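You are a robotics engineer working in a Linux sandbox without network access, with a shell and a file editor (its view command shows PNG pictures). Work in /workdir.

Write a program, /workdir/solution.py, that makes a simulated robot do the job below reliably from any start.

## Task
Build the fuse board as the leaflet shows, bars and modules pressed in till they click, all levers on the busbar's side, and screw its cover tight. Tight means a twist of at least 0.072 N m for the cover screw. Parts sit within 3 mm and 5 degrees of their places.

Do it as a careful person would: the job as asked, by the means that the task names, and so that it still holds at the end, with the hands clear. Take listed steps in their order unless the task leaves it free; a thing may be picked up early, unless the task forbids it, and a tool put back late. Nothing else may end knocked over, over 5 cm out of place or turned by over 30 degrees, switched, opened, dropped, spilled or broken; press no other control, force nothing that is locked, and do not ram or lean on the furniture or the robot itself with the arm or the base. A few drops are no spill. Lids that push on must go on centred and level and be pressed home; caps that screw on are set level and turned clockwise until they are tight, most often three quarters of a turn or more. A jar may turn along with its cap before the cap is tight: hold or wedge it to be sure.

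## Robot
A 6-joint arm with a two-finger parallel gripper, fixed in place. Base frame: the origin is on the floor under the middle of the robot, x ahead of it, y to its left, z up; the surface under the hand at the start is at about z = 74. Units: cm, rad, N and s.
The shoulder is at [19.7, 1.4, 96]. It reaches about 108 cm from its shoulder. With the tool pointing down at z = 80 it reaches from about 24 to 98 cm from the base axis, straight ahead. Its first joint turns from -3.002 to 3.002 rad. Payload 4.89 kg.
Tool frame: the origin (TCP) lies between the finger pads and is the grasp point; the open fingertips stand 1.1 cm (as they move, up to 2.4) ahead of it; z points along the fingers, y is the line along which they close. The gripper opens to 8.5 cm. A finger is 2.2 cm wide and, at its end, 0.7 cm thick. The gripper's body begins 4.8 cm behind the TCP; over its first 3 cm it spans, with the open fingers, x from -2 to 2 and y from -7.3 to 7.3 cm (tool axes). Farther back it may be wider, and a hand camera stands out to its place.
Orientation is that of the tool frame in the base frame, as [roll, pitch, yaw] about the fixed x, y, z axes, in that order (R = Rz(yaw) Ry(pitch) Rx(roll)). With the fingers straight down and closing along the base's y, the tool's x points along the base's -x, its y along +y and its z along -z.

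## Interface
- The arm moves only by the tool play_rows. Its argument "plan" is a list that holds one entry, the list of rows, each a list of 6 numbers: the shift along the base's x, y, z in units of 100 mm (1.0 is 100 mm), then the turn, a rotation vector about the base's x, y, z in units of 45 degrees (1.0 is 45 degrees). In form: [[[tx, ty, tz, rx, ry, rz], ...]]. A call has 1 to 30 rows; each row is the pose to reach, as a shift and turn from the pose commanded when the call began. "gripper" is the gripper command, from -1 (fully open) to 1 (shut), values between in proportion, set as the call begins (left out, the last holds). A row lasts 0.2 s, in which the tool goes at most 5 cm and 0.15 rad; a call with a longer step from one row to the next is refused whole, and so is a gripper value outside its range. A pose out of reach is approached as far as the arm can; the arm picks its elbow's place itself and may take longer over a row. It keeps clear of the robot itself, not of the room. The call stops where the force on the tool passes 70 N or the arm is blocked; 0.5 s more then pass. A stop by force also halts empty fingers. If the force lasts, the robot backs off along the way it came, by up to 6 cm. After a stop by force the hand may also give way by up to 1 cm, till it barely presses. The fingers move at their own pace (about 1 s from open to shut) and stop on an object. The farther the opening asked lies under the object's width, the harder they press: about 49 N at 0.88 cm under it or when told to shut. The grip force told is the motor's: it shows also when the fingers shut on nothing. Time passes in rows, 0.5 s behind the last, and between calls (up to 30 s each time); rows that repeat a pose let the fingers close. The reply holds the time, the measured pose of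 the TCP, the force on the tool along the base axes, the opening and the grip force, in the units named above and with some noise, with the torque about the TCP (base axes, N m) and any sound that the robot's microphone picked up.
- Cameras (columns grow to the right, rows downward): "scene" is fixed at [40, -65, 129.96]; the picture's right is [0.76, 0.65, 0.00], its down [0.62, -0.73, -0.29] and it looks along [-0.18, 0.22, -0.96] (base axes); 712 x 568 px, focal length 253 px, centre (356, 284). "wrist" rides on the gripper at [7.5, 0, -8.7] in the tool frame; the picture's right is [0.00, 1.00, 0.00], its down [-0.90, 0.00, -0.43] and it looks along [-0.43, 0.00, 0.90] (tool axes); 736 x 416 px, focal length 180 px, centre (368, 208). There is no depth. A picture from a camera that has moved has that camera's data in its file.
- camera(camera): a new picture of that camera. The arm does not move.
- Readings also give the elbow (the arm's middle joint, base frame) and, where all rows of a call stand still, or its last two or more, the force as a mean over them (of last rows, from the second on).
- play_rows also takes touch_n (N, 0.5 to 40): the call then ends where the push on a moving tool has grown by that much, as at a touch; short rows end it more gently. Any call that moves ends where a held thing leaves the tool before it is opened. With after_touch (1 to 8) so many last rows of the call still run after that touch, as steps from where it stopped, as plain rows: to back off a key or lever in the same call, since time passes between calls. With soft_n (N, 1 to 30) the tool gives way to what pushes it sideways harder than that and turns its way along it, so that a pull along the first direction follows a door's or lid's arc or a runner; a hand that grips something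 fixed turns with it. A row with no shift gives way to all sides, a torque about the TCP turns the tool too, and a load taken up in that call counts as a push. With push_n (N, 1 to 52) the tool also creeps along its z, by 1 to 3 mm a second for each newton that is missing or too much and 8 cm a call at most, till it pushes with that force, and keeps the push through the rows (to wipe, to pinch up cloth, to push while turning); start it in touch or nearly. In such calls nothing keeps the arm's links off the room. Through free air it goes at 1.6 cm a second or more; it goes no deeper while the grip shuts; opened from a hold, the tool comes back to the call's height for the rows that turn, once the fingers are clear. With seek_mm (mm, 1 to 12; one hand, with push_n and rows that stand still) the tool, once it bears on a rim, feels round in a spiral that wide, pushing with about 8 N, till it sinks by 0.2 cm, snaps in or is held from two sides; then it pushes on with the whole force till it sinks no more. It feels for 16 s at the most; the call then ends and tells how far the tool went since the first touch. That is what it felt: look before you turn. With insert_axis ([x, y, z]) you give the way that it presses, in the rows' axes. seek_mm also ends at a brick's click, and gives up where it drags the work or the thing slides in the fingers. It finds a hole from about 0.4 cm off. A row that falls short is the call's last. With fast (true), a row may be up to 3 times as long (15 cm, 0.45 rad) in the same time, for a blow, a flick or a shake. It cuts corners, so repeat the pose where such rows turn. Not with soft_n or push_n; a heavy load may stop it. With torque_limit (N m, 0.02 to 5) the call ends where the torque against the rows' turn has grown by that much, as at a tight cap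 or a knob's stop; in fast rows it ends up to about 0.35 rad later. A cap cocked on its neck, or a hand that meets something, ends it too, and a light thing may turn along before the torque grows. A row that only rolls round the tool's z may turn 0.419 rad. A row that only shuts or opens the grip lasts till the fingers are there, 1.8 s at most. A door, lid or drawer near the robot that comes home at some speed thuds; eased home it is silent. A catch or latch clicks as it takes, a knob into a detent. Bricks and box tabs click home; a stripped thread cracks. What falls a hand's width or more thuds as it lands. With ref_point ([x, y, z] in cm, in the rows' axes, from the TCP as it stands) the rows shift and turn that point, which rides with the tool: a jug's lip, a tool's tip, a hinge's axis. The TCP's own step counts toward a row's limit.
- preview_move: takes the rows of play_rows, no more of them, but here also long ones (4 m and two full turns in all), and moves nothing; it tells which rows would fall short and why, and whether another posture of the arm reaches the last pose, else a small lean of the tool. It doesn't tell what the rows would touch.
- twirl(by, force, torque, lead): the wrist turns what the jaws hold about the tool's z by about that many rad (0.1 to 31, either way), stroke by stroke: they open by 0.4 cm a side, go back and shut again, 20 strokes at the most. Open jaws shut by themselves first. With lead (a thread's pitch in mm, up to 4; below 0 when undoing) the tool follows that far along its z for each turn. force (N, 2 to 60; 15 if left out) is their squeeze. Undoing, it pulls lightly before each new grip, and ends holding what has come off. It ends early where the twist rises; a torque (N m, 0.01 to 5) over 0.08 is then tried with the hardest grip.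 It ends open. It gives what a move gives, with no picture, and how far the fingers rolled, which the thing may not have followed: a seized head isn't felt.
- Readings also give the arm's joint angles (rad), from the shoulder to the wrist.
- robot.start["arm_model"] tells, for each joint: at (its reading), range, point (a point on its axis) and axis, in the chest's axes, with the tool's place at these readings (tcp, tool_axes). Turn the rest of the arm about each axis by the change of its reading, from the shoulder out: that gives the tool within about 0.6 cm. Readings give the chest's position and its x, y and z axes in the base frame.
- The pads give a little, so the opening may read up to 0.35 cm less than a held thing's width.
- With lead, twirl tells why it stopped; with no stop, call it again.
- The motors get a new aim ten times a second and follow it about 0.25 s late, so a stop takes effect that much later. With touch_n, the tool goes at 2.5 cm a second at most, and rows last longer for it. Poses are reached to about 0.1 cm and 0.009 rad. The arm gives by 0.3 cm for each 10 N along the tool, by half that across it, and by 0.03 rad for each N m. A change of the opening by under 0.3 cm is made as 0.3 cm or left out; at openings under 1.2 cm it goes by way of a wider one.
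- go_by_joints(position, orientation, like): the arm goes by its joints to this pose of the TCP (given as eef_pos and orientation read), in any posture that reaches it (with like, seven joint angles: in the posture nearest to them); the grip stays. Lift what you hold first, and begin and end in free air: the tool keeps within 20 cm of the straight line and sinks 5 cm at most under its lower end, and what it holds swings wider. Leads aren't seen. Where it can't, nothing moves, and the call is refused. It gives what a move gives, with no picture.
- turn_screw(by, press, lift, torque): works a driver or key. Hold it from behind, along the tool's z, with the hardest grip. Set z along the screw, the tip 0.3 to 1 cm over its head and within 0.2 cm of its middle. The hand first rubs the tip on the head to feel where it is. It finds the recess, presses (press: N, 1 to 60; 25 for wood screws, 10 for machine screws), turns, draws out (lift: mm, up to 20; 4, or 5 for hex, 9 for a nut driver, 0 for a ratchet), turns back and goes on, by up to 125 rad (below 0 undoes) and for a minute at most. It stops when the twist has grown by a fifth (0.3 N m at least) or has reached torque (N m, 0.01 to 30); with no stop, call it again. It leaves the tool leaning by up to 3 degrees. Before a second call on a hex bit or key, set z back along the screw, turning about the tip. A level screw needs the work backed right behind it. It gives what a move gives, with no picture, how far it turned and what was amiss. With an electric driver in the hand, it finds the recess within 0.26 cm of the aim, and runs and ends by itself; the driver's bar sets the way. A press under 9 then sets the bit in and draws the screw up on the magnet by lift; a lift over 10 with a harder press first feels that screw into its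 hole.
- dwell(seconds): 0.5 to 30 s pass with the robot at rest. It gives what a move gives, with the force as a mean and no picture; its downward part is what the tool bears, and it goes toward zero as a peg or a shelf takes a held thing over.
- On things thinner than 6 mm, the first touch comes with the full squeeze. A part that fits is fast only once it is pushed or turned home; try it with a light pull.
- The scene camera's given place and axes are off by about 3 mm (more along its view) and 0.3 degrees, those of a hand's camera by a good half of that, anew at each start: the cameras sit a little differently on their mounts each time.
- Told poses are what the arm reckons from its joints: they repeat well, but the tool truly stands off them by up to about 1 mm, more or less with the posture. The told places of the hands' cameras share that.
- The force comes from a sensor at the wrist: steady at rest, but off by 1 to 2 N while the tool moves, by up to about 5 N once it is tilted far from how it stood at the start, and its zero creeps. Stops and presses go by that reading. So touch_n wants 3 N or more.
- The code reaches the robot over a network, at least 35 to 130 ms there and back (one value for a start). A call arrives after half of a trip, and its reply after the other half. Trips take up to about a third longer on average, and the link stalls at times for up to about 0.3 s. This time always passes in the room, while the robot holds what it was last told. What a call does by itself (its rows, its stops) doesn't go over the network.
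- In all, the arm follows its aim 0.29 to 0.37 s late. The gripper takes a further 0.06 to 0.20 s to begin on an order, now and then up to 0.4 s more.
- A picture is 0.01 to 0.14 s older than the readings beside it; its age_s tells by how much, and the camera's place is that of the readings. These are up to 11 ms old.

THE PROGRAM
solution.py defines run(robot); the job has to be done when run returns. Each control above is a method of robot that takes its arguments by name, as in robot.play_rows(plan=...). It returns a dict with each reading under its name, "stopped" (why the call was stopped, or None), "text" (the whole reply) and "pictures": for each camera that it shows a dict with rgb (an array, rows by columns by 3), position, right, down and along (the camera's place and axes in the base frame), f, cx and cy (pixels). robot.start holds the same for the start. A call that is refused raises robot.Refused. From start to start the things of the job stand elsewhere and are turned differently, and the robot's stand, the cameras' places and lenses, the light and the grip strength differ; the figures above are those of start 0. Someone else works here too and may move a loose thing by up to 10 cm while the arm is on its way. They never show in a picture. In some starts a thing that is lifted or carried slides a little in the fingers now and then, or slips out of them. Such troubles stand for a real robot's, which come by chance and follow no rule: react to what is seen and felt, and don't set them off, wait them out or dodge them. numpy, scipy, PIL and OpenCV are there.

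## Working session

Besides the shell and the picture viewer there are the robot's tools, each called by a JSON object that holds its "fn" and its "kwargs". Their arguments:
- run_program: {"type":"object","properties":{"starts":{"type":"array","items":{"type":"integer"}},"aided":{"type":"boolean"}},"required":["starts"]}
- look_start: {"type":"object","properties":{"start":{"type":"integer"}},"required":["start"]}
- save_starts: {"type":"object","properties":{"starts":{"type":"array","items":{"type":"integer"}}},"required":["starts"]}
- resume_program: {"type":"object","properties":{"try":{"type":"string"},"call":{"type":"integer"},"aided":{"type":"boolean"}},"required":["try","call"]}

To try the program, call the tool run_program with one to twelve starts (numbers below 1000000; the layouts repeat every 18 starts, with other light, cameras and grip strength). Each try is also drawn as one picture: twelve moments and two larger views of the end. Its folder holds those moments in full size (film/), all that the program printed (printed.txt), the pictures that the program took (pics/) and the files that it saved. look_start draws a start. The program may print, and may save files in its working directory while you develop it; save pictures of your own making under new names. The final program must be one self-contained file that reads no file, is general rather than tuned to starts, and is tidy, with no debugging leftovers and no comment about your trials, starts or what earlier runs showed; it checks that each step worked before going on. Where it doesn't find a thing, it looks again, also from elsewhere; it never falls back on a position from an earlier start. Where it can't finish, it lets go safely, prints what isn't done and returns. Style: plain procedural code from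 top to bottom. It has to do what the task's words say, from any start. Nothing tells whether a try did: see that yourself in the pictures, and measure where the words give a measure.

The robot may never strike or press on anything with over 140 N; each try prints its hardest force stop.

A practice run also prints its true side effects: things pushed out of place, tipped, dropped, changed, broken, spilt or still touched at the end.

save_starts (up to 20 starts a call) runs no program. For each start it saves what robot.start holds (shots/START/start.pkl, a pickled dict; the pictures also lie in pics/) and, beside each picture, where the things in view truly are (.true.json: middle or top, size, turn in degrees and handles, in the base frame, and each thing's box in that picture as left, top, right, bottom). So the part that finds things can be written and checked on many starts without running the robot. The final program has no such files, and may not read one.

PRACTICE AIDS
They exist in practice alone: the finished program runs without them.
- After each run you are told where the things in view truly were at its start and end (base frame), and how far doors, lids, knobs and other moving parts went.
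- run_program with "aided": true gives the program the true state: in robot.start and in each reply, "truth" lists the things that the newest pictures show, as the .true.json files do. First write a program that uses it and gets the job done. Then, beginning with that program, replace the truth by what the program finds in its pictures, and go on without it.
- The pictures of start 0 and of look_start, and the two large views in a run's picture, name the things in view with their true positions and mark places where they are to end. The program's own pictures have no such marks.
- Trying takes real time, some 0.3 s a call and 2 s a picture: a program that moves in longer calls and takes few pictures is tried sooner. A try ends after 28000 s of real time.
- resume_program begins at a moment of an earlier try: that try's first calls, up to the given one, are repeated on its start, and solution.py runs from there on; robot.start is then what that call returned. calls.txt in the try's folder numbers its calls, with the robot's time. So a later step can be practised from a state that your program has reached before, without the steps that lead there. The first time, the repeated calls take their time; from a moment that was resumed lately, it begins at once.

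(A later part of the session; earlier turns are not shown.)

{"fn": "run_program", "kwargs": {"starts": [120,121,122,123,124,125,127,129,131,133], "aided": true}}

```text
start 120: the program ran to its end; ended at 3804 s after 1604 calls; force stops 1, the hardest at 70 N; side effects: none; picture: runs/046_start120/film.png
truly, at the start (base frame, cm): fuse board case middle [65.4, -51.3, 77.7], turned 50.0 degrees; cable entry middle [35.4, -46.2, 75.7], turned -178.0 degrees; cable entry middle [64.9, -17.6, 75.7], turned 93.0 degrees; fuse board cover middle [89.6, -27.0, 75.3], turned 134.0 degrees; earth bar middle [22.2, -65.5, 74.6], turned -109.0 degrees; neutral bar middle [44.6, -92.0, 74.6], turned 159.0 degrees; busbar middle [49.5, -42.3, 74.6], turned -143.0 degrees; main switch middle [20.4, -79.7, 75.8], turned 45.0 degrees; earth leakage switch middle [29.3, -55.3, 75.8], turned -172.0 degrees; orange lever breaker middle [29.0, -73.4, 77.9], turned -126.0 degrees; orange lever breaker middle [55.5, -71.0, 77.9], turned -129.0 degrees; blue lever breaker middle [43.9, -70.1, 77.9], turned -147.0 degrees; blue lever breaker middle [50.9, -81.5, 77.9], turned -166.0 degrees; green lever breaker middle [39.6, -80.6, 77.9], turned -138.0 degrees; green lever breaker middle [31.5, -70.3, 77.9], turned -135.0 degrees; blanking module middle [59.2, -26.5, 74.9], turned 139.0 degrees
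truly, at the end (base frame, cm): fuse board case middle [65.5, -51.4, 77.7], turned 48.0 degrees; cable entry middle [62.3, -40.3, 79.7], turned 47.0 degrees; fuse board cover middle [65.5, -51.4, 81.9], turned 48.0 degrees; main switch middle [71.0, -45.4, 80.4], turned 48.0 degrees; earth leakage switch middle [68.6, -48.1, 80.4], turned 48.0 degrees; orange lever breaker middle [66.7, -50.1, 80.4], turned 48.0 degrees; orange lever breaker middle [65.5, -51.4, 80.4], turned 48.0 degrees; blue lever breaker middle [64.3, -52.7, 80.4], turned 48.0 degrees; blue lever breaker middle [63.1, -54.1, 80.4], turned 48.0 degrees; green lever breaker middle [60.7, -56.8, 80.4], turned 48.0 degrees; green lever breaker middle [61.9, -55.4, 80.4], turned 48.0 degrees; blanking module middle [59.5, -58.1, 80.0], turned -132.0 degrees; cover screw middle [73.4, -42.7, 81.3], turned 46.0 degrees; yellow screwdriver middle [75.2, -17.5, 75.5], turned -135.0 degrees; screw holder middle [74.2, -9.9, 74.6], turned -135.0 degrees
Trouble: the neutral bar slipped out of the fingers.
Trouble: the earth bar slipped out of the fingers.
Trouble: the fingers missed the earth bar.
Trouble: the earth bar slipped out of the fingers.
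Trouble: the cable entry slipped out of the fingers.
Trouble: the green lever breaker slipped out of the fingers.
Trouble: the screw slipped out of the fingers.
Trouble: there is no way to take the screw.
Trouble: the screw slipped out of the fingers.
The fuse board is built, its cover is screwed tight, and the screwdriver is back in its place.

start 121: the program ran to its end; ended at 2893 s after 1198 calls; force stops 0; side effects: none; picture: runs/046_start121/film.png
truly, at the start (base frame, cm): fuse board case middle [73.0, -11.0, 77.7], turned -42.0 degrees; cable entry middle [44.5, -16.7, 75.7], turned -26.0 degrees; cable entry middle [48.5, -10.6, 75.7], turned 22.0 degrees; fuse board cover middle [108.6, 9.0, 75.3], turned -140.0 degrees; earth bar middle [63.3, -28.1, 74.6], turned -11.0 degrees; neutral bar middle [32.1, -46.4, 74.6], turned -105.0 degrees; busbar middle [37.8, -13.7, 74.6], turned 43.0 degrees; main switch middle [53.7, -21.9, 75.8], turned 60.0 degrees; earth leakage switch middle [67.2, -56.8, 75.8], turned -113.0 degrees; orange lever breaker middle [31.7, -29.1, 77.9], turned -136.0 degrees; orange lever breaker middle [56.0, -35.3, 77.9], turned -157.0 degrees; blue lever breaker middle [41.2, -23.0, 77.9], turned -153.0 degrees; blue lever breaker middle [48.9, -45.5, 77.9], turned -136.0 degrees; green lever breaker middle [54.1, -41.2, 77.9], turned -129.0 degrees; green lever breaker middle [42.2, -34.8, 77.9], turned -144.0 degrees; blanking module middle [74.4, 14.1, 74.9], turned 50.0 degrees
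truly, at the end (base frame, cm): fuse board case middle [73.1, -10.9, 77.7], turned -42.0 degrees; cable entry middle [75.2, 0.4, 79.7], turned -42.0 degrees; fuse board cover middle [73.1, -10.8, 81.9], turned -42.0 degrees; main switch middle [79.1, -16.4, 80.4], turned -42.0 degrees; earth leakage switch middle [76.4, -14.0, 80.4], turned -42.0 degrees; orange lever breaker middle [74.4, -12.1, 80.4], turned -42.0 degrees; orange lever breaker middle [73.1, -10.9, 80.4], turned -42.0 degrees; blue lever breaker middle [71.8, -9.7, 80.4], turned -42.0 degrees; blue lever breaker middle [70.4, -8.5, 80.4], turned -43.0 degrees; green lever breaker middle [67.8, -6.1, 80.4], turned -43.0 degrees; green lever breaker middle [69.1, -7.3, 80.4], turned -43.0 degrees; blanking module middle [66.4, -4.9, 80.0], turned 138.0 degrees; screw holder middle [84.9, 29.0, 74.6], turned -135.0 degrees; yellow screwdriver middle [94.0, 24.4, 75.5], turned -151.0 degrees
The fuse board is built, its cover is screwed tight, and the screwdriver is back in its place.

start 122: the program ran to its end; ended at 2387 s after 1111 calls; force stops 1, the hardest at 108 N; side effects: none; picture: runs/046_start122/film.png
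truly, at the start (base frame, cm): fuse board case middle [65.4, -34.2, 77.7], turned 135.0 degrees; cable entry middle [35.1, -32.8, 75.7], turned 60.0 degrees; cable entry middle [61.3, -7.1, 75.7], turned -155.0 degrees; fuse board cover middle [87.6, -13.4, 75.3], turned -127.0 degrees; earth bar middle [50.0, -54.0, 74.6], turned -44.0 degrees; neutral bar middle [20.4, -68.5, 74.6], turned -151.0 degrees; busbar middle [41.8, -41.9, 74.6], turned 154.0 degrees; main switch middle [49.9, -69.5, 75.8], turned -52.0 degrees; earth leakage switch middle [28.0, -75.4, 75.8], turned -92.0 degrees; orange lever breaker middle [22.1, -48.8, 77.9], turned -114.0 degrees; orange lever breaker middle [56.8, -49.6, 77.9], turned -144.0 degrees; blue lever breaker middle [42.5, -53.3, 77.9], turned -147.0 degrees; blue lever breaker middle [43.4, -77.4, 77.9], turned -170.0 degrees; green lever breaker middle [39.1, -65.2, 77.9], turned -134.0 degrees; green lever breaker middle [32.3, -47.2, 77.9], turned -116.0 degrees; blanking module middle [55.1, -12.4, 77.5], turned -154.0 degrees
truly, at the end (base frame, cm): fuse board case middle [65.4, -34.4, 77.7], turned 134.0 degrees; cable entry middle [54.1, -36.9, 79.7], turned 134.0 degrees; cable entry middle [62.4, -45.6, 79.7], turned 134.0 degrees; fuse board cover middle [65.3, -34.5, 81.9], turned 134.0 degrees; main switch middle [59.8, -28.6, 80.4], turned 134.0 degrees; earth leakage switch middle [62.3, -31.2, 80.4], turned 134.0 degrees; orange lever breaker middle [64.1, -33.1, 80.4], turned 134.0 degrees; orange lever breaker middle [65.4, -34.4, 80.4], turned 134.0 degrees; blue lever breaker middle [66.6, -35.7, 80.4], turned 134.0 degrees; blue lever breaker middle [67.9, -37.0, 80.4], turned 134.0 degrees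; green lever breaker middle [70.4, -39.7, 80.4], turned 133.0 degrees; green lever breaker middle [69.1, -38.3, 80.4], turned 134.0 degrees; blanking module middle [71.6, -41.0, 80.0], turned 133.0 degrees; cover screw middle [76.9, 11.8, 74.4], turned -60.0 degrees; cover screw middle [57.3, -26.0, 81.8], turned 108.0 degrees; screw holder middle [74.2, 4.2, 74.6], turned -135.0 degrees
Trouble: the arm was stopped on its way: out of reach.
Trouble: the arm was stopped on its way: out of reach.
Trouble: the arm was stopped on its way: out of reach.
Trouble: the arm was stopped on its way: out of reach.
Trouble: the arm was stopped on its way: out of reach.
Trouble: the arm was stopped on its way: out of reach.
Trouble: the arm was stopped on its way: out of reach.
Not done: fitting the screw, tightening the screws, putting the screwdriver back.

start 123: the program ran to its end; ended at 3427 s after 1405 calls; force stops 0; side effects: none; picture: runs/046_start123/film.png
truly, at the start (base frame, cm): fuse board case middle [58.9, -32.7, 77.7], turned -133.0 degrees; cable entry middle [66.1, -0.4, 75.7], turned 133.0 degrees; cable entry middle [61.8, -2.8, 75.7], turned 10.0 degrees; fuse board cover middle [84.4, -18.0, 75.3], turned -43.0 degrees; earth bar middle [17.8, -58.3, 74.6], turned 47.0 degrees; neutral bar middle [19.6, -71.7, 74.6], turned -46.0 degrees; busbar middle [30.5, -39.5, 74.6], turned 51.0 degrees; main switch middle [42.3, -46.6, 75.8], turned -43.0 degrees; earth leakage switch middle [54.0, -70.6, 75.8], turned -149.0 degrees; orange lever breaker middle [28.7, -61.7, 77.9], turned -164.0 degrees; orange lever breaker middle [43.4, -58.7, 77.9], turned -147.0 degrees; blue lever breaker middle [36.1, -51.6, 77.9], turned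 -135.0 degrees; blue lever breaker middle [39.7, -75.4, 77.9], turned -116.0 degrees; green lever breaker middle [38.9, -61.9, 77.9], turned -120.0 degrees; green lever breaker middle [24.7, -52.1, 77.9], turned -171.0 degrees; blanking module middle [58.1, -8.7, 74.9], turned -95.0 degrees
truly, at the end (base frame, cm): fuse board case middle [58.9, -32.8, 77.7], turned -133.0 degrees; fuse board cover middle [58.9, -32.7, 81.9], turned -133.0 degrees; main switch middle [53.3, -38.7, 80.4], turned -133.0 degrees; earth leakage switch middle [55.8, -36.0, 80.4], turned -133.0 degrees; orange lever breaker middle [57.6, -34.1, 80.4], turned -133.0 degrees; orange lever breaker middle [58.9, -32.8, 80.4], turned -133.0 degrees; blue lever breaker middle [60.1, -31.4, 80.4], turned -133.0 degrees; blue lever breaker middle [61.3, -30.1, 80.4], turned -133.0 degrees; green lever breaker middle [63.8, -27.5, 80.4], turned -133.0 degrees; green lever breaker middle [62.6, -28.8, 80.4], turned -133.0 degrees; blanking module middle [65.0, -26.2, 80.0], turned -133.0 degrees; yellow screwdriver middle [77.1, -1.4, 75.3], turned -134.0 degrees; screw holder middle [74.2, 4.2, 74.6], turned -135.0 degrees
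Trouble: the fingers missed the earth bar.
Trouble: the screwdriver slipped out of the fingers.
Trouble: the screwdriver slipped out of the fingers.
The fuse board is built, its cover is screwed tight, and the screwdriver is back in its place.

start 124: the program ran to its end; ended at 3299 s after 1339 calls; force stops 0; side effects: none; picture: runs/046_start124/film.png
truly, at the start (base frame, cm): fuse board case middle [53.5, -42.9, 77.7], turned 37.0 degrees; cable entry middle [29.2, -35.3, 75.7], turned 2.0 degrees; cable entry middle [61.7, -6.9, 75.7], turned -47.0 degrees; fuse board cover middle [81.0, -21.6, 75.3], turned -129.0 degrees; earth bar middle [14.4, -54.1, 74.6], turned 21.0 degrees; neutral bar middle [25.6, -48.8, 74.6], turned -24.0 degrees; busbar middle [37.2, -35.1, 74.6], turned 48.0 degrees; main switch middle [17.2, -77.6, 75.8], turned 81.0 degrees; earth leakage switch middle [45.0, -80.8, 75.8], turned -61.0 degrees; orange lever breaker middle [11.6, -63.1, 77.9], turned -123.0 degrees; orange lever breaker middle [36.4, -58.2, 77.9], turned -154.0 degrees; blue lever breaker middle [29.8, -62.0, 77.9], turned -140.0 degrees; blue lever breaker middle [31.9, -81.1, 77.9], turned -159.0 degrees; green lever breaker middle [41.7, -69.0, 77.9], turned -149.0 degrees; green lever breaker middle [26.8, -68.7, 77.9], turned -113.0 degrees; blanking module middle [56.6, -10.2, 74.9], turned -9.0 degrees
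truly, at the end (base frame, cm): fuse board case middle [53.8, -42.9, 77.7], turned 38.0 degrees; fuse board cover middle [53.9, -42.8, 81.9], turned 38.0 degrees; main switch middle [60.2, -38.0, 80.4], turned 38.0 degrees; earth leakage switch middle [57.4, -40.2, 80.4], turned 38.0 degrees; orange lever breaker middle [55.3, -41.8, 80.4], turned 38.0 degrees; orange lever breaker middle [53.8, -42.9, 80.4], turned 38.0 degrees; blue lever breaker middle [52.4, -44.0, 80.4], turned 38.0 degrees; blue lever breaker middle [51.0, -45.1, 80.4], turned 38.0 degrees; green lever breaker middle [48.1, -47.3, 80.4], turned 38.0 degrees; green lever breaker middle [49.6, -46.2, 80.4], turned 38.0 degrees; blanking module middle [46.7, -48.4, 80.0], turned 38.0 degrees; cover screw middle [63.1, -35.8, 81.3], turned 34.0 degrees; yellow screwdriver middle [68.8, -9.4, 75.5], turned -132.0 degrees; screw holder middle [67.2, -2.8, 74.6], turned -135.0 degrees
Trouble: the neutral bar slipped out of the fingers.
Trouble: the cover slipped out of the fingers.
The fuse board is built, its cover is screwed tight, and the screwdriver is back in its place.

start 125: the program ran to its end; ended at 3316 s after 1518 calls; force stops 0; side effects: none; picture: runs/046_start125/film.png
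truly, at the start (base frame, cm): fuse board case middle [46.8, -48.1, 77.7], turned -129.0 degrees; cable entry middle [32.3, -32.2, 75.7], turned -46.0 degrees; cable entry middle [56.6, -11.4, 75.7], turned 126.0 degrees; fuse board cover middle [78.1, -24.9, 75.3], turned 44.0 degrees; earth bar middle [3.5, -64.3, 74.6], turned 54.0 degrees; neutral bar middle [18.9, -90.4, 74.6], turned -31.0 degrees; busbar middle [31.9, -40.8, 74.6], turned -135.0 degrees; main switch middle [31.4, -71.2, 75.8], turned -134.0 degrees; earth leakage switch middle [13.1, -57.4, 75.8], turned -160.0 degrees; orange lever breaker middle [15.6, -76.7, 77.9], turned -146.0 degrees; orange lever breaker middle [34.0, -63.1, 77.9], turned -150.0 degrees; blue lever breaker middle [23.5, -62.8, 77.9], turned -141.0 degrees; blue lever breaker middle [21.8, -76.6, 77.9], turned -138.0 degrees; green lever breaker middle [33.7, -84.3, 77.9], turned -106.0 degrees; green lever breaker middle [24.1, -56.5, 77.9], turned -124.0 degrees; blanking module middle [51.4, -22.0, 74.9], turned -143.0 degrees
truly, at the end (base frame, cm): fuse board case middle [46.7, -48.2, 77.7], turned -129.0 degrees; fuse board cover middle [46.7, -48.4, 81.9], turned -129.0 degrees; main switch middle [41.6, -54.5, 80.4], turned -129.0 degrees; earth leakage switch middle [43.9, -51.7, 80.4], turned -129.0 degrees; orange lever breaker middle [46.7, -48.2, 80.4], turned -129.0 degrees; orange lever breaker middle [45.6, -49.6, 80.4], turned -129.0 degrees; blue lever breaker middle [47.8, -46.8, 80.4], turned -129.0 degrees; blue lever breaker middle [49.0, -45.4, 80.4], turned -129.0 degrees; green lever breaker middle [51.2, -42.6, 80.4], turned -129.0 degrees; green lever breaker middle [50.1, -44.0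, 80.4], turned -129.0 degrees; blanking module middle [52.4, -41.2, 80.0], turned -129.0 degrees; cover screw middle [68.9, -31.0, 74.3], turned -86.0 degrees; yellow screwdriver middle [69.7, -31.6, 75.5], turned 150.0 degrees; screw holder middle [63.6, -6.4, 74.6], turned -135.0 degrees; fuse board leaflet middle [65.3, -70.8, 87.3], turned -148.0 degrees
Trouble: the cover slipped out of the fingers.
Trouble: there is no way to take the screw.
Trouble: the fingers missed the screw.
Trouble: the fingers missed the screw.
Trouble: the fingers missed the screw.
Trouble: the fingers missed the screw.
Trouble: the fingers missed the screw.
Trouble: the fingers missed the screw.
Trouble: there is no way to take the screw.
Not done: fitting the screw, tightening the screws, putting the screwdriver back.

start 127: the program ran to its end; ended at 2904 s after 1247 calls; force stops 0; side effects: none; picture: runs/046_start127/film.png
truly, at the start (base frame, cm): fuse board case middle [58.8, -36.4, 77.7], turned 145.0 degrees; cable entry middle [35.0, -38.8, 75.7], turned -136.0 degrees; cable entry middle [55.2, -12.2, 75.7], turned -150.0 degrees; fuse board cover middle [87.3, -13.1, 75.3], turned -135.0 degrees; earth bar middle [31.3, -51.2, 74.6], turned -152.0 degrees; neutral bar middle [39.8, -80.8, 74.6], turned -142.0 degrees; busbar middle [35.7, -26.0, 74.6], turned -124.0 degrees; main switch middle [38.8, -45.7, 77.9], turned -145.0 degrees; earth leakage switch middle [53.7, -72.1, 75.8], turned 77.0 degrees; orange lever breaker middle [29.3, -62.2, 77.9], turned -119.0 degrees; orange lever breaker middle [48.0, -54.1, 77.9], turned -135.0 degrees; blue lever breaker middle [40.4, -57.2, 77.9], turned -134.0 degrees; blue lever breaker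 middle [26.7, -68.4, 77.9], turned -147.0 degrees; green lever breaker middle [40.2, -63.5, 77.9], turned -121.0 degrees; green lever breaker middle [28.5, -41.7, 77.9], turned -132.0 degrees; blanking module middle [64.7, -10.7, 74.9], turned -136.0 degrees
truly, at the end (base frame, cm): fuse board case middle [58.9, -36.4, 77.7], turned 144.0 degrees; cable entry middle [48.2, -40.9, 79.7], turned -36.0 degrees; cable entry middle [58.1, -47.9, 79.7], turned 144.0 degrees; fuse board cover middle [58.9, -36.4, 81.9], turned 144.0 degrees; main switch middle [52.3, -31.7, 80.4], turned 145.0 degrees; earth leakage switch middle [55.3, -33.7, 80.4], turned 144.0 degrees; orange lever breaker middle [57.5, -35.3, 80.4], turned 144.0 degrees; orange lever breaker middle [58.9, -36.4, 80.4], turned 144.0 degrees; blue lever breaker middle [60.4, -37.4, 80.4], turned 144.0 degrees; blue lever breaker middle [61.8, -38.5, 80.4], turned 144.0 degrees; green lever breaker middle [64.8, -40.5, 80.4], turned 145.0 degrees; green lever breaker middle [63.3, -39.5, 80.4], turned 145.0 degrees; blanking module middle [66.2, -41.6, 80.0], turned -36.0 degrees; yellow screwdriver middle [78.0, -1.3, 75.5], turned -136.0 degrees; screw holder middle [74.2, 4.2, 74.6], turned -135.0 degrees
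Trouble: the fingers did not get down beside the cover.
Trouble: the screw slipped out of the fingers.
The fuse board is built, its cover is screwed tight, and the screwdriver is back in its place.

start 129: the program ran to its end; ended at 4056 s after 1966 calls; force stops 1, the hardest at 84 N; side effects: none; picture: runs/046_start129/film.png
truly, at the start (base frame, cm): fuse board case middle [68.4, -45.2, 77.7], turned -137.0 degrees; cable entry middle [73.1, -14.1, 75.7], turned -10.0 degrees; cable entry middle [66.3, -22.5, 75.7], turned 52.0 degrees; fuse board cover middle [98.5, -24.0, 75.3], turned -125.0 degrees; earth bar middle [34.4, -57.6, 74.6], turned 28.0 degrees; neutral bar middle [20.4, -73.9, 74.6], turned 75.0 degrees; busbar middle [45.5, -45.6, 74.6], turned -132.0 degrees; main switch middle [47.7, -55.1, 75.8], turned -127.0 degrees; earth leakage switch middle [33.7, -85.2, 75.8], turned -61.0 degrees; orange lever breaker middle [28.7, -66.5, 77.9], turned -133.0 degrees; orange lever breaker middle [71.5, -68.5, 77.9], turned -123.0 degrees; blue lever breaker middle [47.8, -74.2, 77.9], turned -155.0 degrees; blue lever breaker middle [38.8, -75.7, 77.9], turned -145.0 degrees; green lever breaker middle [65.2, -82.9, 77.9], turned -144.0 degrees; green lever breaker middle [39.0, -67.1, 77.9], turned -154.0 degrees; blanking module middle [84.0, -54.8, 74.9], turned 10.0 degrees
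truly, at the end (base frame, cm): fuse board case middle [66.0, -46.8, 77.7], turned -134.0 degrees; fuse board cover middle [66.1, -46.8, 81.9], turned -134.0 degrees; main switch middle [60.4, -52.6, 80.4], turned -134.0 degrees; earth leakage switch middle [62.9, -50.0, 80.4], turned -134.0 degrees; orange lever breaker middle [64.8, -48.1, 80.4], turned -134.0 degrees; orange lever breaker middle [66.0, -46.8, 80.4], turned -134.0 degrees; blue lever breaker middle [68.6, -44.2, 80.4], turned -134.0 degrees; blue lever breaker middle [67.3, -45.5, 80.4], turned -134.0 degrees; green lever breaker middle [71.1, -41.7, 80.4], turned -134.0 degrees; green lever breaker middle [69.8, -43.0, 80.4], turned -134.0 degrees; blanking module middle [72.3, -40.4, 80.0], turned -134.0 degrees; cover screw middle [57.9, -55.2, 81.8], turned 174.0 degrees; fuse board leaflet middle [94.8, -68.8, 87.3], turned -132.0 degrees
Trouble: the cable entry did not go into its place.
Trouble: the screw slipped out of the fingers.
Trouble: the fingers missed the screw.
Trouble: the fingers missed the screw.
Trouble: the fingers missed the screw.
Trouble: the fingers missed the screw.
Trouble: the fingers missed the screw.
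Trouble: the fingers missed the screw.
Trouble: the fingers did not get down beside the screw.
Not done: fitting the screw, tightening the screws, putting the screwdriver back.

start 131: the program ran to its end; ended at 3714 s after 1359 calls; force stops 0; side effects: none; picture: runs/046_start131/film.png
truly, at the start (base frame, cm): fuse board case middle [49.4, -51.2, 77.7], turned -135.0 degrees; cable entry middle [29.2, -62.4, 75.7], turned 167.0 degrees; cable entry middle [78.5, -8.6, 75.7], turned 147.0 degrees; fuse board cover middle [84.2, -29.0, 75.3], turned 36.0 degrees; earth bar middle [36.4, -81.3, 74.6], turned -38.0 degrees; neutral bar middle [24.4, -56.7, 74.6], turned 86.0 degrees; busbar middle [38.0, -40.8, 74.6], turned -144.0 degrees; main switch middle [8.5, -79.9, 75.8], turned 14.0 degrees; earth leakage switch middle [17.6, -91.2, 75.8], turned 177.0 degrees; orange lever breaker middle [18.4, -78.3, 77.9], turned -124.0 degrees; orange lever breaker middle [42.9, -73.1, 77.9], turned -163.0 degrees; blue lever breaker middle [26.2, -67.7, 77.9], turned -135.0 degrees; blue lever breaker middle [30.8, -96.2, 77.9], turned -111.0 degrees; green lever breaker middle [35.0, -90.9, 77.9], turned -111.0 degrees; green lever breaker middle [14.9, -65.5, 77.9], turned -123.0 degrees; blanking module middle [54.1, -25.5, 74.9], turned 33.0 degrees
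truly, at the end (base frame, cm): fuse board case middle [49.4, -51.2, 77.7], turned -136.0 degrees; fuse board cover middle [49.4, -51.2, 81.9], turned -136.0 degrees; main switch middle [43.6, -56.9, 80.4], turned -136.0 degrees; earth leakage switch middle [46.2, -54.4, 80.4], turned -136.0 degrees; orange lever breaker middle [48.1, -52.5, 80.4], turned -136.0 degrees; orange lever breaker middle [49.4, -51.2, 80.4], turned -135.0 degrees; blue lever breaker middle [50.7, -50.0, 80.4], turned -136.0 degrees; blue lever breaker middle [52.0, -48.7, 80.4], turned -136.0 degrees; green lever breaker middle [54.6, -46.2, 80.4], turned -136.0 degrees; green lever breaker middle [53.3, -47.4, 80.4], turned -136.0 degrees; blanking module middle [55.8, -44.9, 80.0], turned -136.0 degrees; cover screw middle [57.8, -43.0, 81.3], turned 50.0 degrees; yellow screwdriver middle [71.0, -19.4, 75.5], turned -133.0 degrees; screw holder middle [63.6, -13.4, 74.6], turned -135.0 degrees
Trouble: the blanking module slipped out of the fingers.
The fuse board is built, its cover is screwed tight, and the screwdriver is back in its place.

start 133: the program ran to its end; ended at 2783 s after 1164 calls; force stops 0; side effects: none; picture: runs/046_start133/film.png
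truly, at the start (base frame, cm): fuse board case middle [57.8, -34.9, 77.7], turned -143.0 degrees; cable entry middle [63.7, -8.5, 75.7], turned -113.0 degrees; cable entry middle [50.7, -13.2, 75.7], turned 140.0 degrees; fuse board cover middle [89.2, -7.9, 75.3], turned 38.0 degrees; earth bar middle [27.3, -44.6, 74.6], turned -48.0 degrees; neutral bar middle [13.2, -54.6, 74.6], turned -170.0 degrees; busbar middle [40.2, -24.6, 74.6], turned 50.0 degrees; main switch middle [32.5, -39.8, 77.9], turned -148.0 degrees; earth leakage switch middle [23.8, -71.1, 75.8], turned 88.0 degrees; orange lever breaker middle [27.4, -57.4, 77.9], turned -133.0 degrees; orange lever breaker middle [42.0, -47.5, 77.9], turned -117.0 degrees; blue lever breaker middle [37.3, -49.9, 77.9], turned -127.0 degrees; blue lever breaker middle [49.5, -67.6, 77.9], turned -148.0 degrees; green lever breaker middle [34.8, -67.6, 77.9], turned -103.0 degrees; green lever breaker middle [36.0, -59.4, 77.9], turned -145.0 degrees; blanking module middle [56.5, -5.5, 74.9], turned -2.0 degrees
truly, at the end (base frame, cm): fuse board case middle [57.8, -34.9, 77.7], turned -143.0 degrees; fuse board cover middle [57.8, -35.0, 81.9], turned -143.0 degrees; main switch middle [51.3, -39.8, 80.4], turned -143.0 degrees; earth leakage switch middle [54.2, -37.6, 80.4], turned -143.0 degrees; orange lever breaker middle [57.8, -34.9, 80.4], turned -143.0 degrees; orange lever breaker middle [56.3, -36.0, 80.4], turned -143.0 degrees; blue lever breaker middle [59.2, -33.8, 80.4], turned -143.0 degrees; blue lever breaker middle [60.6, -32.7, 80.4], turned -143.0 degrees; green lever breaker middle [63.5, -30.6, 80.4], turned -143.0 degrees; green lever breaker middle [62.1, -31.7, 80.4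], turned -143.0 degrees; blanking module middle [65.0, -29.5, 80.0], turned -143.0 degrees; yellow screwdriver middle [73.3, 2.3, 75.5], turned -135.0 degrees; screw holder middle [70.7, 7.8, 74.6], turned -135.0 degrees
The fuse board is built, its cover is screwed tight, and the screwdriver is back in its place.
```

```bash
cd /workdir; cat lr lg; for r in 120 121 122 123 124 125 127 129 131 133; do echo -n "$r snaps $(grep -c 'snap' runs/046_start$r/log.txt) "; grep "DONE" runs/046_start$r/log.txt | tail -1 | cut -c1-100; done; grep -n "TROUBLE" runs/046_start122/log.txt | head -5; grep -n "108\|force" runs/046_start122/log.txt | grep -i "force\|F \[" | grep -i "70 N\|passed\|limit" | head -3
```

```text
#!/bin/bash
# lr RUN FROM TO [width]: only the trouble-related lines
sed 's/  */ /g' runs/$1*/log.txt | awk -v a=${2:-0} -v b=${3:-99999} '$1>=a && $1<=b' | grep -E "INJECT| any |find_again|pinch|nudge|rescue|press_in|TROUBLE|left the|DONE|seek_every|head_h|screw turned" | grep -vE "^ *[0-9]+ (rescue|seat|pick|drive|swivel) TROUBLE" | sed 's/lever breaker/lb/g; s/; the commanded.*//' | cut -c1-${4:-150}
#!/bin/bash
# lg RUN FROM TO [width]
sed 's/  */ /g' runs/$1*/log.txt | awk -v a=${2:-0} -v b=${3:-99999} '$1>=a && $1<=b' | grep -v "^ *[0-9]* find \| neighbours \|put done" | awk '/ tap /{n++; if(n>6) next} !/ tap /{n=0} {print}' | cut -c1-${4:-160}
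120 snaps 12 1605  put_back DONE  t 3804 real 3411 cpu 156 mem 563
121 snaps 12 1199  put_back DONE  t 2893 real 2684 cpu 99 mem 394
122 snaps 12  960  set_screw DONE screw t 1971 real 1802 cpu 86 mem 324
123 snaps 12 1406  put_back DONE  t 3427 real 3085 cpu 105 mem 341
124 snaps 12 1340  put_back DONE  t 3298 real 2992 cpu 115 mem 571
125 snaps 12 1126  set_screw DONE screw t 2361 real 2106 cpu 99 mem 342
127 snaps 12 1248  put_back DONE  t 2904 real 2682 cpu 100 mem 492
129 snaps 12 1462  set_screw DONE screw t 2850 real 2442 cpu 116 mem 506
131 snaps 12 1360  put_back DONE  t 3714 real 3660 cpu 127 mem 563
133 snaps 12 1165  put_back DONE  t 2782 real 2614 cpu 93 mem 341
348: 980    pick TROUBLE the arm was stopped on its way: out of reach
349: 980  set_screw TROUBLE the arm was stopped on its way: out of reach
365:1006    pick TROUBLE the arm was stopped on its way: out of reach
366:1006  set_screw TROUBLE the arm was stopped on its way: out of reach
381:1031    pick TROUBLE the arm was stopped on its way: out of reach
353: 989         . [ 68.86 -47.2   84.89] F [-0.8 -0.3  2.5] w 0.0 stopped in row 1: the force on the tool passed its limit at 108 N (the readings are from after the stop); the commanded pose is now the measured one []
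```

```bash
cd /workdir && n=$(grep -n "set_screw DONE" runs/046_start122/log.txt | head -1 | cut -d: -f1); tail -n +$n runs/046_start122/log.txt | head -40 | cut -c1-210
```

```text
 960  set_screw DONE screw t 1971 real 1802 cpu 86 mem 324
 969  album 4 True [0.61, 0.61] view 162 moved [-0.01  0.  ] 0.1 err [-0.08  0.08 -0.  ] tyaw 134.0 tilt 0
 971    confirm screw True view 163 [76.44 12.33 74.42] yaw 124.0 up [-0.99  0.    0.17] 
 971    neighbours [0.2] ['screwdriver']
 975      neighbours [] 
 975      find screwdriver [(0.39, [69.5, -8.2]), (0.05, [75.9, 14.7])]
 977        find screwdriver [(0.5, [69.6, -8.2])]
 977      confirm screwdriver True view 166 [69.56 -8.21 74.54] yaw 44.4 up [-1.    0.    0.05] 
 977    find_again screwdriver True astray False [ 15.4 -31.5   1.1] tilt 87
 977    plan screw last True w 0.8 back [-0.28 -0.    0.96] open 2.4/1.4 to [ 73.53 -42.36  82.7 ] yaw 74.6 up [0. 0. 1.] q [-0.8  0.9  0.9  1.7  1.3 -2.1]
 980         . [76.43 13.27 87.71] F [3.6 2.6 0.3] w 8.48 None []
 980    pick TROUBLE the arm was stopped on its way: out of reach
 980  set_screw TROUBLE the arm was stopped on its way: out of reach
 981  recover done
 984    refit case True 0.65 view 167 moved [-0.01  0.  ] 0.1 err [-0.09  0.08 -0.  ] tyaw 134.0 tilt 0
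 988        touch 0.45 over aim; z 10.08 F [1.5 1.5 1.9]
 989         . [ 68.86 -47.2   84.89] F [-0.8 -0.3  2.5] w 0.0 stopped in row 1: the force on the tool passed its limit at 108 N (the readings are from after the stop); the commanded pose is now the measured on
 993        touch 0.46 over aim; z 10.09 F [0.8 1.2 1.3]
 995    head_height 0.01
 997    confirm screw True view 168 [76.47 12.35 74.42] yaw 120.0 up [-0.99  0.    0.17] 
 997    neighbours [0.15] ['screwdriver']
1001      neighbours [] 
1001      find screwdriver [(0.37, [69.6, -8.2])]
1003        find screwdriver [(0.52, [69.7, -8.1])]
1003      confirm screwdriver True view 171 [69.67 -8.11 74.54] yaw 44.5 up [-1.    0.    0.05] 
1003    find_again screwdriver True astray False [ 15.4 -31.6   1.1] tilt 87
1003    plan screw last True w 0.8 back [-0.28 -0.    0.96] open 2.4/1.4 to [ 73.51 -42.36  82.7 ] yaw 74.5 up [0. 0. 1.] q [-0.8  0.9  0.9  1.7  1.3 -2.1]
1006         . [77.41 12.35 88.01] F [3.6 2.  0.9] w 8.53 None []
1006    pick TROUBLE the arm was stopped on its way: out of reach
1006  set_screw TROUBLE the arm was stopped on its way: out of reach
1007  recover done
1010    refit case True 0.7 view 172 moved [ 0.01 -0.38] 0.9 err [-0.08  0.   -0.  ] tyaw 134.0 tilt 0
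1014        touch 0.47 over aim; z 10.1 F [1.2 0.6 1.9]
1018        touch 0.46 over aim; z 10.09 F [0.7 0.8 2. ]
1020    head_height -0.01
1022    confirm screw True view 173 [76.51 12.35 74.42] yaw 120.0 up [-0.99  0.    0.17] 
1022    neighbours [0.21] ['screwdriver']
1026      neighbours [] 
1026      find screwdriver [(0.43, [69.6, -8.1]), (0.06, [80.1, 20.8])]
1028        find screwdriver [(0.5, [69.6, -8.2])]
```

```bash
cd /workdir && ls runs/046_start122 | grep -v "pkl" ; sed -n '979,982p;984,992p' runs/046_start122/calls.txt | cut -c1-420; for r in 120 129; do grep -B3 -A1 "passed its limit" runs/046_start$r/log.txt | cut -c1-200; done
```

```text
calls.txt
film
film.png
log.txt
pics
printed.txt
solution.py
979 2021.0 s play_rows
980 2022.1 s play_rows
981 2028.8 s play_rows
982 2031.9 s play_rows
984 2034.3 s play_rows
985 2036.6 s play_rows
986 2037.7 s play_rows
987 2044.1 s play_rows
988 2044.8 s play_rows
989 2046.7 s play_rows
990 2047.8 s play_rows
991 2048.9 s play_rows
992 2055.3 s play_rows
1182    grip [0.62, 0.65] view 211 changed [-0.06 -0.03  0.  ] 0.0 err [-0.01  0.06 -0.02] tyaw 49.0 tilt 0
1182    refit case True 0.72 view 211 moved [-0.01  0.  ] 0.0 err [-0.06  0.08 -0.  ] tyaw 50.0 tilt 0
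1186      tap 0.00 at [-0.01 -0.01  6.6 ] F [-0.8 -1.9 -2.8]
1193           . [ 65.51 -51.3   83.4 ] F [ 3.8 -3.1 10.1] w 6.8 stopped in row 2: the force on the tool passed its limit at 70 N (the readings are from after the stop); the commanded pose is now the 
1193      press False z 9.40
1652    refit case True 0.63 view 288 moved [ 0.   -0.01] 0.1 err [ 1.26  1.32 -0.  ] tyaw -134.0 tilt 0
1656        touch 0.5 over aim; z 10.13 F [ 1.3 -0.4  0.5]
1660        touch 0.49 over aim; z 10.12 F [ 0.9 -0.4  0.3]
1661         . [ 76.68 -38.36  85.64] F [ 1.1 -0.4 -0.7] w 0.0 stopped in row 2: the force on the tool passed its limit at 84 N (the readings are from after the stop); the commanded pose is now the me
1662    head_height -0.01
```

```bash
cd /workdir && ./lg 046_start129 1455 1720 170 | grep -v "refit screw\|^ *[0-9]* grip" | head -90
```

```text
1456 touch 0.49 over aim; z 10.12 F [ 1. -0.9 0.6]
1460 touch 1.37 over aim; z 11.0 F [ 0.3 -0.6 0.6]
1462 head_height 0.88
1462 set_screw DONE screw t 2850 real 2442 cpu 116 mem 506
1471 album 4 True [0.68, 0.68] view 211 moved [0.01 0. ] 0.0 err [-0.03 -0.02 -0. ] tyaw -135.0 tilt 0
1474 confirm screw False view 212 [ 33.32 -100.21 74.42] yaw -52.0 up [-0.99 0. 0.17] 
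1481 confirm screw False view 215 [ 33.32 -100.21 74.42] yaw -52.0 up [-0.99 0. 0.17] 
1483 confirm screw False view 216 [ 33.32 -100.21 74.42] yaw -52.0 up [-0.99 0. 0.17] 
1485 confirm screw False view 217 [ 33.32 -100.21 74.42] yaw -52.0 up [-0.99 0. 0.17] 
1487 confirm screw False view 218 [ 33.32 -100.21 74.42] yaw -52.0 up [-0.99 0. 0.17] 
1496 album 4 True [0.67, 0.67] view 222 moved [-0. -0.01] 0.0 err [-0.03 -0.03 -0. ] tyaw -135.0 tilt 0
1496 any 2 screw case 4 score 0.01 [13.7 -1.7 2.1] tilt 82 
1518 confirm screw False view 233 [ 33.32 -100.21 74.42] yaw -52.0 up [-0.99 0. 0.17] 
1520 confirm screw False view 234 [ 33.32 -100.21 74.42] yaw -52.0 up [-0.99 0. 0.17] 
1522 confirm screw False view 235 [ 33.32 -100.21 74.42] yaw -52.0 up [-0.99 0. 0.17] 
1524 confirm screw False view 236 [ 33.32 -100.21 74.42] yaw -52.0 up [-0.99 0. 0.17] err [-51.44 -84.25 -1.18] tyaw -135.0 tilt 0
1526 confirm screw False view 237 [ 33.32 -100.21 74.42] yaw -52.0 up [-0.99 0. 0.17] err [-26.04 -45.45 -7.48] tyaw 174.0 tilt 0
1528 confirm screw False view 238 [ 33.32 -100.21 74.42] yaw -52.0 up [-0.99 0. 0.17] 
1530 confirm screw False view 239 [ 33.32 -100.21 74.42] yaw -52.0 up [-0.99 0. 0.17] err [-26.04 -45.45 -7.48] tyaw 174.0 tilt 0
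1532 confirm screw False view 240 [ 33.32 -100.21 74.42] yaw -52.0 up [-0.99 0. 0.17] 
1586 confirm screw False view 267 [ 33.32 -100.21 74.42] yaw -52.0 up [-0.99 0. 0.17] 
1588 confirm screw False view 268 [ 33.32 -100.21 74.42] yaw -52.0 up [-0.99 0. 0.17] 
1590 confirm screw False view 269 [ 33.32 -100.21 74.42] yaw -52.0 up [-0.99 0. 0.17] 
1592 confirm screw False view 270 [ 33.32 -100.21 74.42] yaw -52.0 up [-0.99 0. 0.17] 
1595 confirm screw False view 271 [ 33.32 -100.21 74.42] yaw -52.0 up [-0.99 0. 0.17] 
1597 confirm screw False view 272 [ 33.32 -100.21 74.42] yaw -52.0 up [-0.99 0. 0.17] 
1599 confirm screw False view 273 [ 33.32 -100.21 74.42] yaw -52.0 up [-0.99 0. 0.17] 
1601 confirm screw False view 274 [ 33.32 -100.21 74.42] yaw -52.0 up [-0.99 0. 0.17] 
1601 seek_everywhere screw False
1607 any 3 screw bench 2 score 0.67 [-38.7 16.6 0.7] tilt 154 err [ 21.84 -14.51 -0.78] tyaw -135.0 tilt 0
1610 confirm screw False view 277 [106.5 -29.97 74.18] yaw -172.5 up [-0.44 -0. -0.9 ] err [ 21.84 -14.51 -0.78] tyaw -135.0 tilt 0
1610 find_again screw True astray True [-38.7 16.6 0.7] tilt 154
1615 touch 0.57 over aim; z 2.61 F [ 1.1 0.9 -0.1]
1618 nudge screw cost 7.3 by [ 4. -0.]
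1618 rescue screw done astray True
1631 album 4 True [0.16, 0.61] view 283 moved [-0.03 0.55] 0.6 err [ 1.24 1.32 -0. ] tyaw -134.0 tilt 0
1639 album 4 True [0.54, 0.54] view 287 moved [0.02 0.01] 0.0 err [ 1.26 1.33 -0. ] tyaw -134.0 tilt 0
1639 any 4 screw case 4 score 0.47 [15.1 9.4 7.8] tilt 144 err [-20.84 -47.33 6.25] tyaw -135.0 tilt 0
1639 find_again screw True astray True [15.1 9.4 7.8] tilt 144
1646 touch 0.96 over aim; z 10.12 F [ 1.1 -0.8 0.3]
1649 pinch TROUBLE the fingers missed the screw
1649 rescue TROUBLE the fingers missed the screw
1649 set_screw TROUBLE the fingers missed the screw
1650 recover done
1652 refit case True 0.63 view 288 moved [ 0. -0.01] 0.1 err [ 1.26 1.32 -0. ] tyaw -134.0 tilt 0
1656 touch 0.5 over aim; z 10.13 F [ 1.3 -0.4 0.5]
1660 touch 0.49 over aim; z 10.12 F [ 0.9 -0.4 0.3]
1661 . [ 76.68 -38.36 85.64] F [ 1.1 -0.4 -0.7] w 0.0 stopped in row 2: the force on the tool passed its limit at 84 N (the readings are from after the stop); the command
1662 head_height -0.01
1671 album 4 True [0.59, 0.58] view 292 moved [ 0.1 -0.04] 0.2 err [ 1.37 1.28 -0. ] tyaw -134.0 tilt 0
1671 any 5 screw case 4 score 0.47 [14.9 9. 8. ] tilt 145 err [-20.92 -46.93 6.46] tyaw -135.0 tilt 0
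1671 find_again screw True astray True [14.9 9. 8. ] tilt 145
1678 touch 0.78 over aim; z 10.14 F [ 1.3 -0.1 0.7]
1681 pinch TROUBLE the fingers missed the screw
1681 rescue TROUBLE the fingers missed the screw
1681 set_screw TROUBLE the fingers missed the screw
1682 recover done
1684 refit case True 0.64 view 293 moved [-0.02 -0.02] 0.0 err [ 1.35 1.26 -0. ] tyaw -134.0 tilt 0
1688 touch 0.49 over aim; z 10.12 F [ 1. -0.3 0.4]
1693 touch 0.49 over aim; z 10.12 F [ 0.8 -0.7 0.2]
1695 head_height 0.00
1704 album 4 True [0.6, 0.6] view 297 moved [0.04 0. ] 0.0 err [ 1.39 1.26 -0. ] tyaw -134.0 tilt 0
1704 any 6 screw case 4 score 0.49 [14.9 9.3 7.9] tilt 145 err [-20.74 -47.19 6.4 ] tyaw -135.0 tilt 0
1704 find_again screw True astray True [14.9 9.3 7.9] tilt 145
1711 touch 0.82 over aim; z 10.13 F [ 1. -0.5 0.7]
1714 pinch TROUBLE the fingers missed the screw
1714 rescue TROUBLE the fingers missed the screw
1714 set_screw TROUBLE the fingers missed the screw
1715 recover done
1717 refit case True 0.65 view 298 moved [-0.02 0.01] 0.0 err [ 1.37 1.27 -0. ] tyaw -134.0 tilt 0
```

```bash
cd /workdir && ./lg 046_start129 0 50 170 | grep -i "screw" ; grep -i "screw " runs/046_start129/log.txt | head -8 | cut -c1-150;  ./lg 046_start129 1150 1456 170 | grep -v "refit screw\|^ *[0-9]* grip" | head -80
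```

```text
 34 confirm screwdriver True view 15 [ 77.17 -22.68 74.54] yaw 44.7 up [-1. 0. 0.05] 
 40 confirm screw False view 18 [ 28.51 -59.77 74.42] yaw 69.7 up [-0.99 0. 0.17] 
 42 confirm screw False view 19 [ 28.51 -59.77 74.42] yaw 69.7 up [-0.99 0. 0.17] 
 44 confirm screw False view 20 [ 28.51 -59.77 74.42] yaw 69.7 up [-0.99 0. 0.17] 
 46 confirm screw False view 21 [ 28.51 -59.77 74.42] yaw 69.7 up [-0.99 0. 0.17] 
 49 confirm screw False view 22 [ 28.51 -59.77 74.42] yaw 69.7 up [-0.99 0. 0.17] 
  32    find screw stand [(0.65, [81.4, -9.9])]
  32    find screw [(0.27, [28.5, -59.8]), (0.18, [77.7, -13.3])]
  40    confirm screw False view 18 [ 28.51 -59.77  74.42] yaw 69.7 up [-0.99  0.    0.17] 
  40    find screw [(0.27, [28.5, -59.8]), (0.14, [76.9, -13.1]), (0.14, [61.0, -65.7]), (0.1, [30.3, -97.7]), (0.1, [69.1, -13.1]), (0.09, [67.2, -13
  42    confirm screw False view 19 [ 28.51 -59.77  74.42] yaw 69.7 up [-0.99  0.    0.17] 
  44    confirm screw False view 20 [ 28.51 -59.77  74.42] yaw 69.7 up [-0.99  0.    0.17] 
  46    confirm screw False view 21 [ 28.51 -59.77  74.42] yaw 69.7 up [-0.99  0.    0.17] 
  49    confirm screw False view 22 [ 28.51 -59.77  74.42] yaw 69.7 up [-0.99  0.    0.17] 
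1153 tap 0.51 at [-5.36 0.52 3.01] F [ 0.9 -0.6 0.6]
1156 tap 0.12 at [-5.36 0.06 2.62] F [ 1. -0.4 1.2]
1162 . [ 71.48 -41.79 83.76] F [-1.37 2.06 17.76] w 4.48 None ['heard: snap']
1163 press True z 9.76
1163 seat green lever breaker h 0.03 off [-0.03 0.07]
1167 install DONE green lever breaker t 2232 real 2045 cpu 102 mem 322
1177 album 4 True [0.6, 0.6] view 167 moved [-0. 0.01] 0.1 err [ 0.03 -0.03 -0. ] tyaw -135.0 tilt 0
1180 confirm green lever breaker True view 168 [ 65.24 -82.93 74. ] yaw -143.6 up [0. 0. 1.] err [ 0.04 -0.03 -0.03] tyaw -144.0 tilt 0
1180 plan green lever breaker last False w 1.76 back [ 0. -0.5 0.87] open 3.4/3.4 to [ 40.01 -57.99 74. ] yaw 135.0 up [0. 0. 1.] q [-1.1 0.7 1.7 2.6 2.1 1.3]
1183 refit green lever breaker True 0.83 view 169 moved [ 0.02 -0.02] 0.2 err [ 0.06 -0.05 -0.03] tyaw -144.0 tilt 0
1190 pick green lever breaker w 1.75 grip 18.9
1197 touch 0.59 over aim; z 5.8 F [ 0.1 -0.7 1.1]
1204 confirm green lever breaker True view 171 [ 40.07 -57.92 74. ] yaw 134.6 up [0. 0. 1.] err [ 0.07 -0.02 -0.03] tyaw 134.0 tilt 0
1204 plan green lever breaker last True w 4.44 back [0. 0. 1.] open 6.0/6.0 to [ 72.34 -40.94 76.5 ] yaw -134.5 up [0. 0. 1.] q [-0.7 0.8 1.2 2. 1.6 -1.5]
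1207 refit green lever breaker True 0.82 view 172 moved [ 0.03 -0. ] 0.1 err [ 0.1 -0.02 -0.03] tyaw 134.0 tilt 0
1215 pick green lever breaker w 4.48 grip 24.7
1217 refit case True 0.63 view 173 moved [ 0.01 -0.02] 0.0 err [ 0.04 -0.05 -0. ] tyaw -135.0 tilt 0
1221 tap 0.50 at [-7.19 0.52 3. ] F [1.1 0. 0.6]
1224 tap 0.13 at [-7.17 -0.02 2.63] F [ 1.2 -0.2 1. ]
1232 . [ 72.7 -40.53 83.68] F [-0.86 5. 25.24] w 4.48 None ['heard: snap']
1233 press True z 9.68
1233 seat green lever breaker h 0.03 off [-0.08 -0.02]
1237 install DONE green lever breaker t 2369 real 2139 cpu 105 mem 322
1246 album 4 True [0.61, 0.61] view 177 moved [-0.01 0.01] 0.1 err [ 0.03 -0.04 -0. ] tyaw -135.0 tilt 0
1249 confirm blanking module True view 178 [ 80.63 -55.38 74.88] yaw 9.7 up [-1. 0. 0.] err [ 0.06 0.01 -0.02] tyaw 10.0 tilt 90
1249 plan blanking module None
1249 plan blanking module None
1249 plan blanking module None
1249 plan blanking module None
1257 pinch blanking module cost 1.4 open 5.5 lean 15 h -0.18 w 4.48
1265 touch 0.6 over aim; z 2.93 F [ 0.8 -1. 1. ]
1270 rescue blanking module done astray False
1272 confirm blanking module True view 180 [ 43.04 -56.19 74.88] yaw -149.8 up [-1. 0. 0.] err [ 0.03 -0.04 -0.02] tyaw -150.0 tilt 90
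1272 plan blanking module last False w 4.44 back [-0.71 0. 0.71] open 6.0/6.0 to [ 40.01 -57.99 74. ] yaw -105.0 up [0. 0. 1.] q [-1. 0.8 1.9 3.3 2.1 0.6]
1275 refit blanking module True 0.87 view 181 moved [ 0.02 -0.05] 0.3 err [ 0.05 -0.07 -0.02] tyaw -150.0 tilt 90
1284 pick blanking module w 4.48 grip 19.1
1289 touch 0.66 over aim; z 4.99 F [ 0.4 -0.8 1.3]
1296 confirm blanking module True view 183 [ 40.03 -57.96 74. ] yaw -105.2 up [0. 0. 1.] err [ 0.03 0.04 -0.03] tyaw 75.0 tilt 0
1296 plan blanking module last True w 4.44 back [0. 0. 1.] open 6.0/6.0 to [ 73.64 -39.63 76.5 ] yaw 45.5 up [0. 0. 1.] q [-0.7 0.8 1.2 2. 1.6 -1.5]
1299 refit blanking module True 0.66 view 184 moved [ 0. -0.04] 0.1 err [ 0.03 -0. -0.03] tyaw 75.0 tilt 0
1306 pick blanking module w 4.48 grip 19.4
1309 refit case True 0.64 view 185 moved [0.02 0.02] 0.0 err [ 0.05 -0.03 -0. ] tyaw -135.0 tilt 0
1316 tap 0.52 at [-9.03 0.57 3.02] F [ 0.7 -0.5 0.7]
1319 tap 0.14 at [-8.98 0.01 2.64] F [0.8 0.1 0.8]
1327 . [ 73.95 -39.27 83.71] F [-1.29 3.89 25.87] w 4.48 None ['heard: snap']
1328 press True z 9.72
1328 seat blanking module h 0.04 off [-0.06 0. ]
1332 install DONE blanking module t 2575 real 2265 cpu 109 mem 322
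1341 album 4 True [0.61, 0.61] view 189 moved [-0.01 -0. ] 0.0 err [ 0.03 -0.03 -0. ] tyaw -135.0 tilt 0
1344 confirm cover True view 190 [ 98.54 -24.05 74. ] yaw -125.0 up [0. 0. 1.] err [ 0.04 -0.05 0. ] tyaw -125.0 tilt 0
1344 plan cover last True w 6.62 back [0.71 0. 0.71] open 8.2/8.2 to [ 67.33 -46.03 80.6 ] yaw -134.5 up [0. 0. 1.] q [-1.1 0.9 1.3 1.8 0.8 1.2]
1348 refit cover True 0.7 view 191 moved [0.03 0.01] 0.0 err [ 0.07 -0.04 0. ] tyaw -125.0 tilt 0
1356 pick cover w 6.79 grip 49.9
1358 refit case True 0.75 view 192 moved [ 0. -0.02] 0.1 err [ 0.04 -0.05 -0. ] tyaw -135.0 tilt 0
1364 tap 0.03 at [ 0.04 -0.07 6.63] F [-0.2 0.5 -3.3]
1370 press False z 9.77
1370 seat cover h -0.07 off [ 0.06 -0.02]
1374 install DONE cover t 2656 real 2325 cpu 111 mem 322
1383 album 4 True [0.63, 0.63] view 196 moved [-0.07 0.02] 0.1 err [-0.03 -0.04 -0. ] tyaw -135.0 tilt 0
1386 confirm screw True view 197 [93.4 -5.07 74.42] yaw -116.0 up [-0.99 0. 0.17] 
1386 plan screw last False w 0.8 back [-0.99 -0. 0.17] open 2.4/2.4 to [ 39.59 -58.41 74.42] yaw -135.0 up [-0.99 0. 0.17] q [-1.2 0.7 1.6 2.3 1.6 1.1]
1397 touch 0.36 over aim; z 2.46 F [ 0.9 -0.2 1.3]
1400 pick screw w 0.88 grip 24.2
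1405 touch 0.56 over aim; z 2.46 F [ 0.7 -0.3 0.7]
1412 confirm screw True view 200 [ 39.68 -58.38 74.42] yaw -136.0 up [-0.99 0. 0.17] 
1412 plan screw last True w 0.8 back [-0.28 -0. 0.96] open 2.4/1.4 to [ 59.07 -54.38 82.7 ] yaw -14.5 up [0. 0. 1.] q [-1.1 0.7 1.5 2.4 1.4 -0.8]
1421 touch 0.35 over aim; z 2.06 F [0.2 0.5 0.4]
1424 pick screw w 0.88 grip 37.9
1427 refit case True 0.59 view 202 moved [-0.02 0.03] 0.0 err [-0.04 -0. -0. ] tyaw -135.0 tilt 0
1433 tap 0.14 at [11.77 0.04 8.84] F [0.8 0.1 0.1]
1436 tap TROUBLE the screw slipped out of the fingers
1436 seat TROUBLE the screw slipped out of the fingers
1436 set_screw TROUBLE the screw slipped out of the fingers
1450 album 4 True [0.63, 0.63] view 206 moved [ 0.03 -0.02] 0.1 err [-0.02 -0.02 -0. ] tyaw -135.0 tilt 0
1450 any 1 screw case 4 score 0.19 [12. -0.1 8.5] tilt 147 
1450 find_again screw True astray True [12. -0.1 8.5] tilt 147
1450 recover done
1452 refit case True 0.7 view 207 moved [-0.02 -0. ] 0.0 err [-0.03 -0.03 -0. ] tyaw -135.0 tilt 0
1456 touch 0.49 over aim; z 10.12 F [ 1. -0.9 0.6]
```

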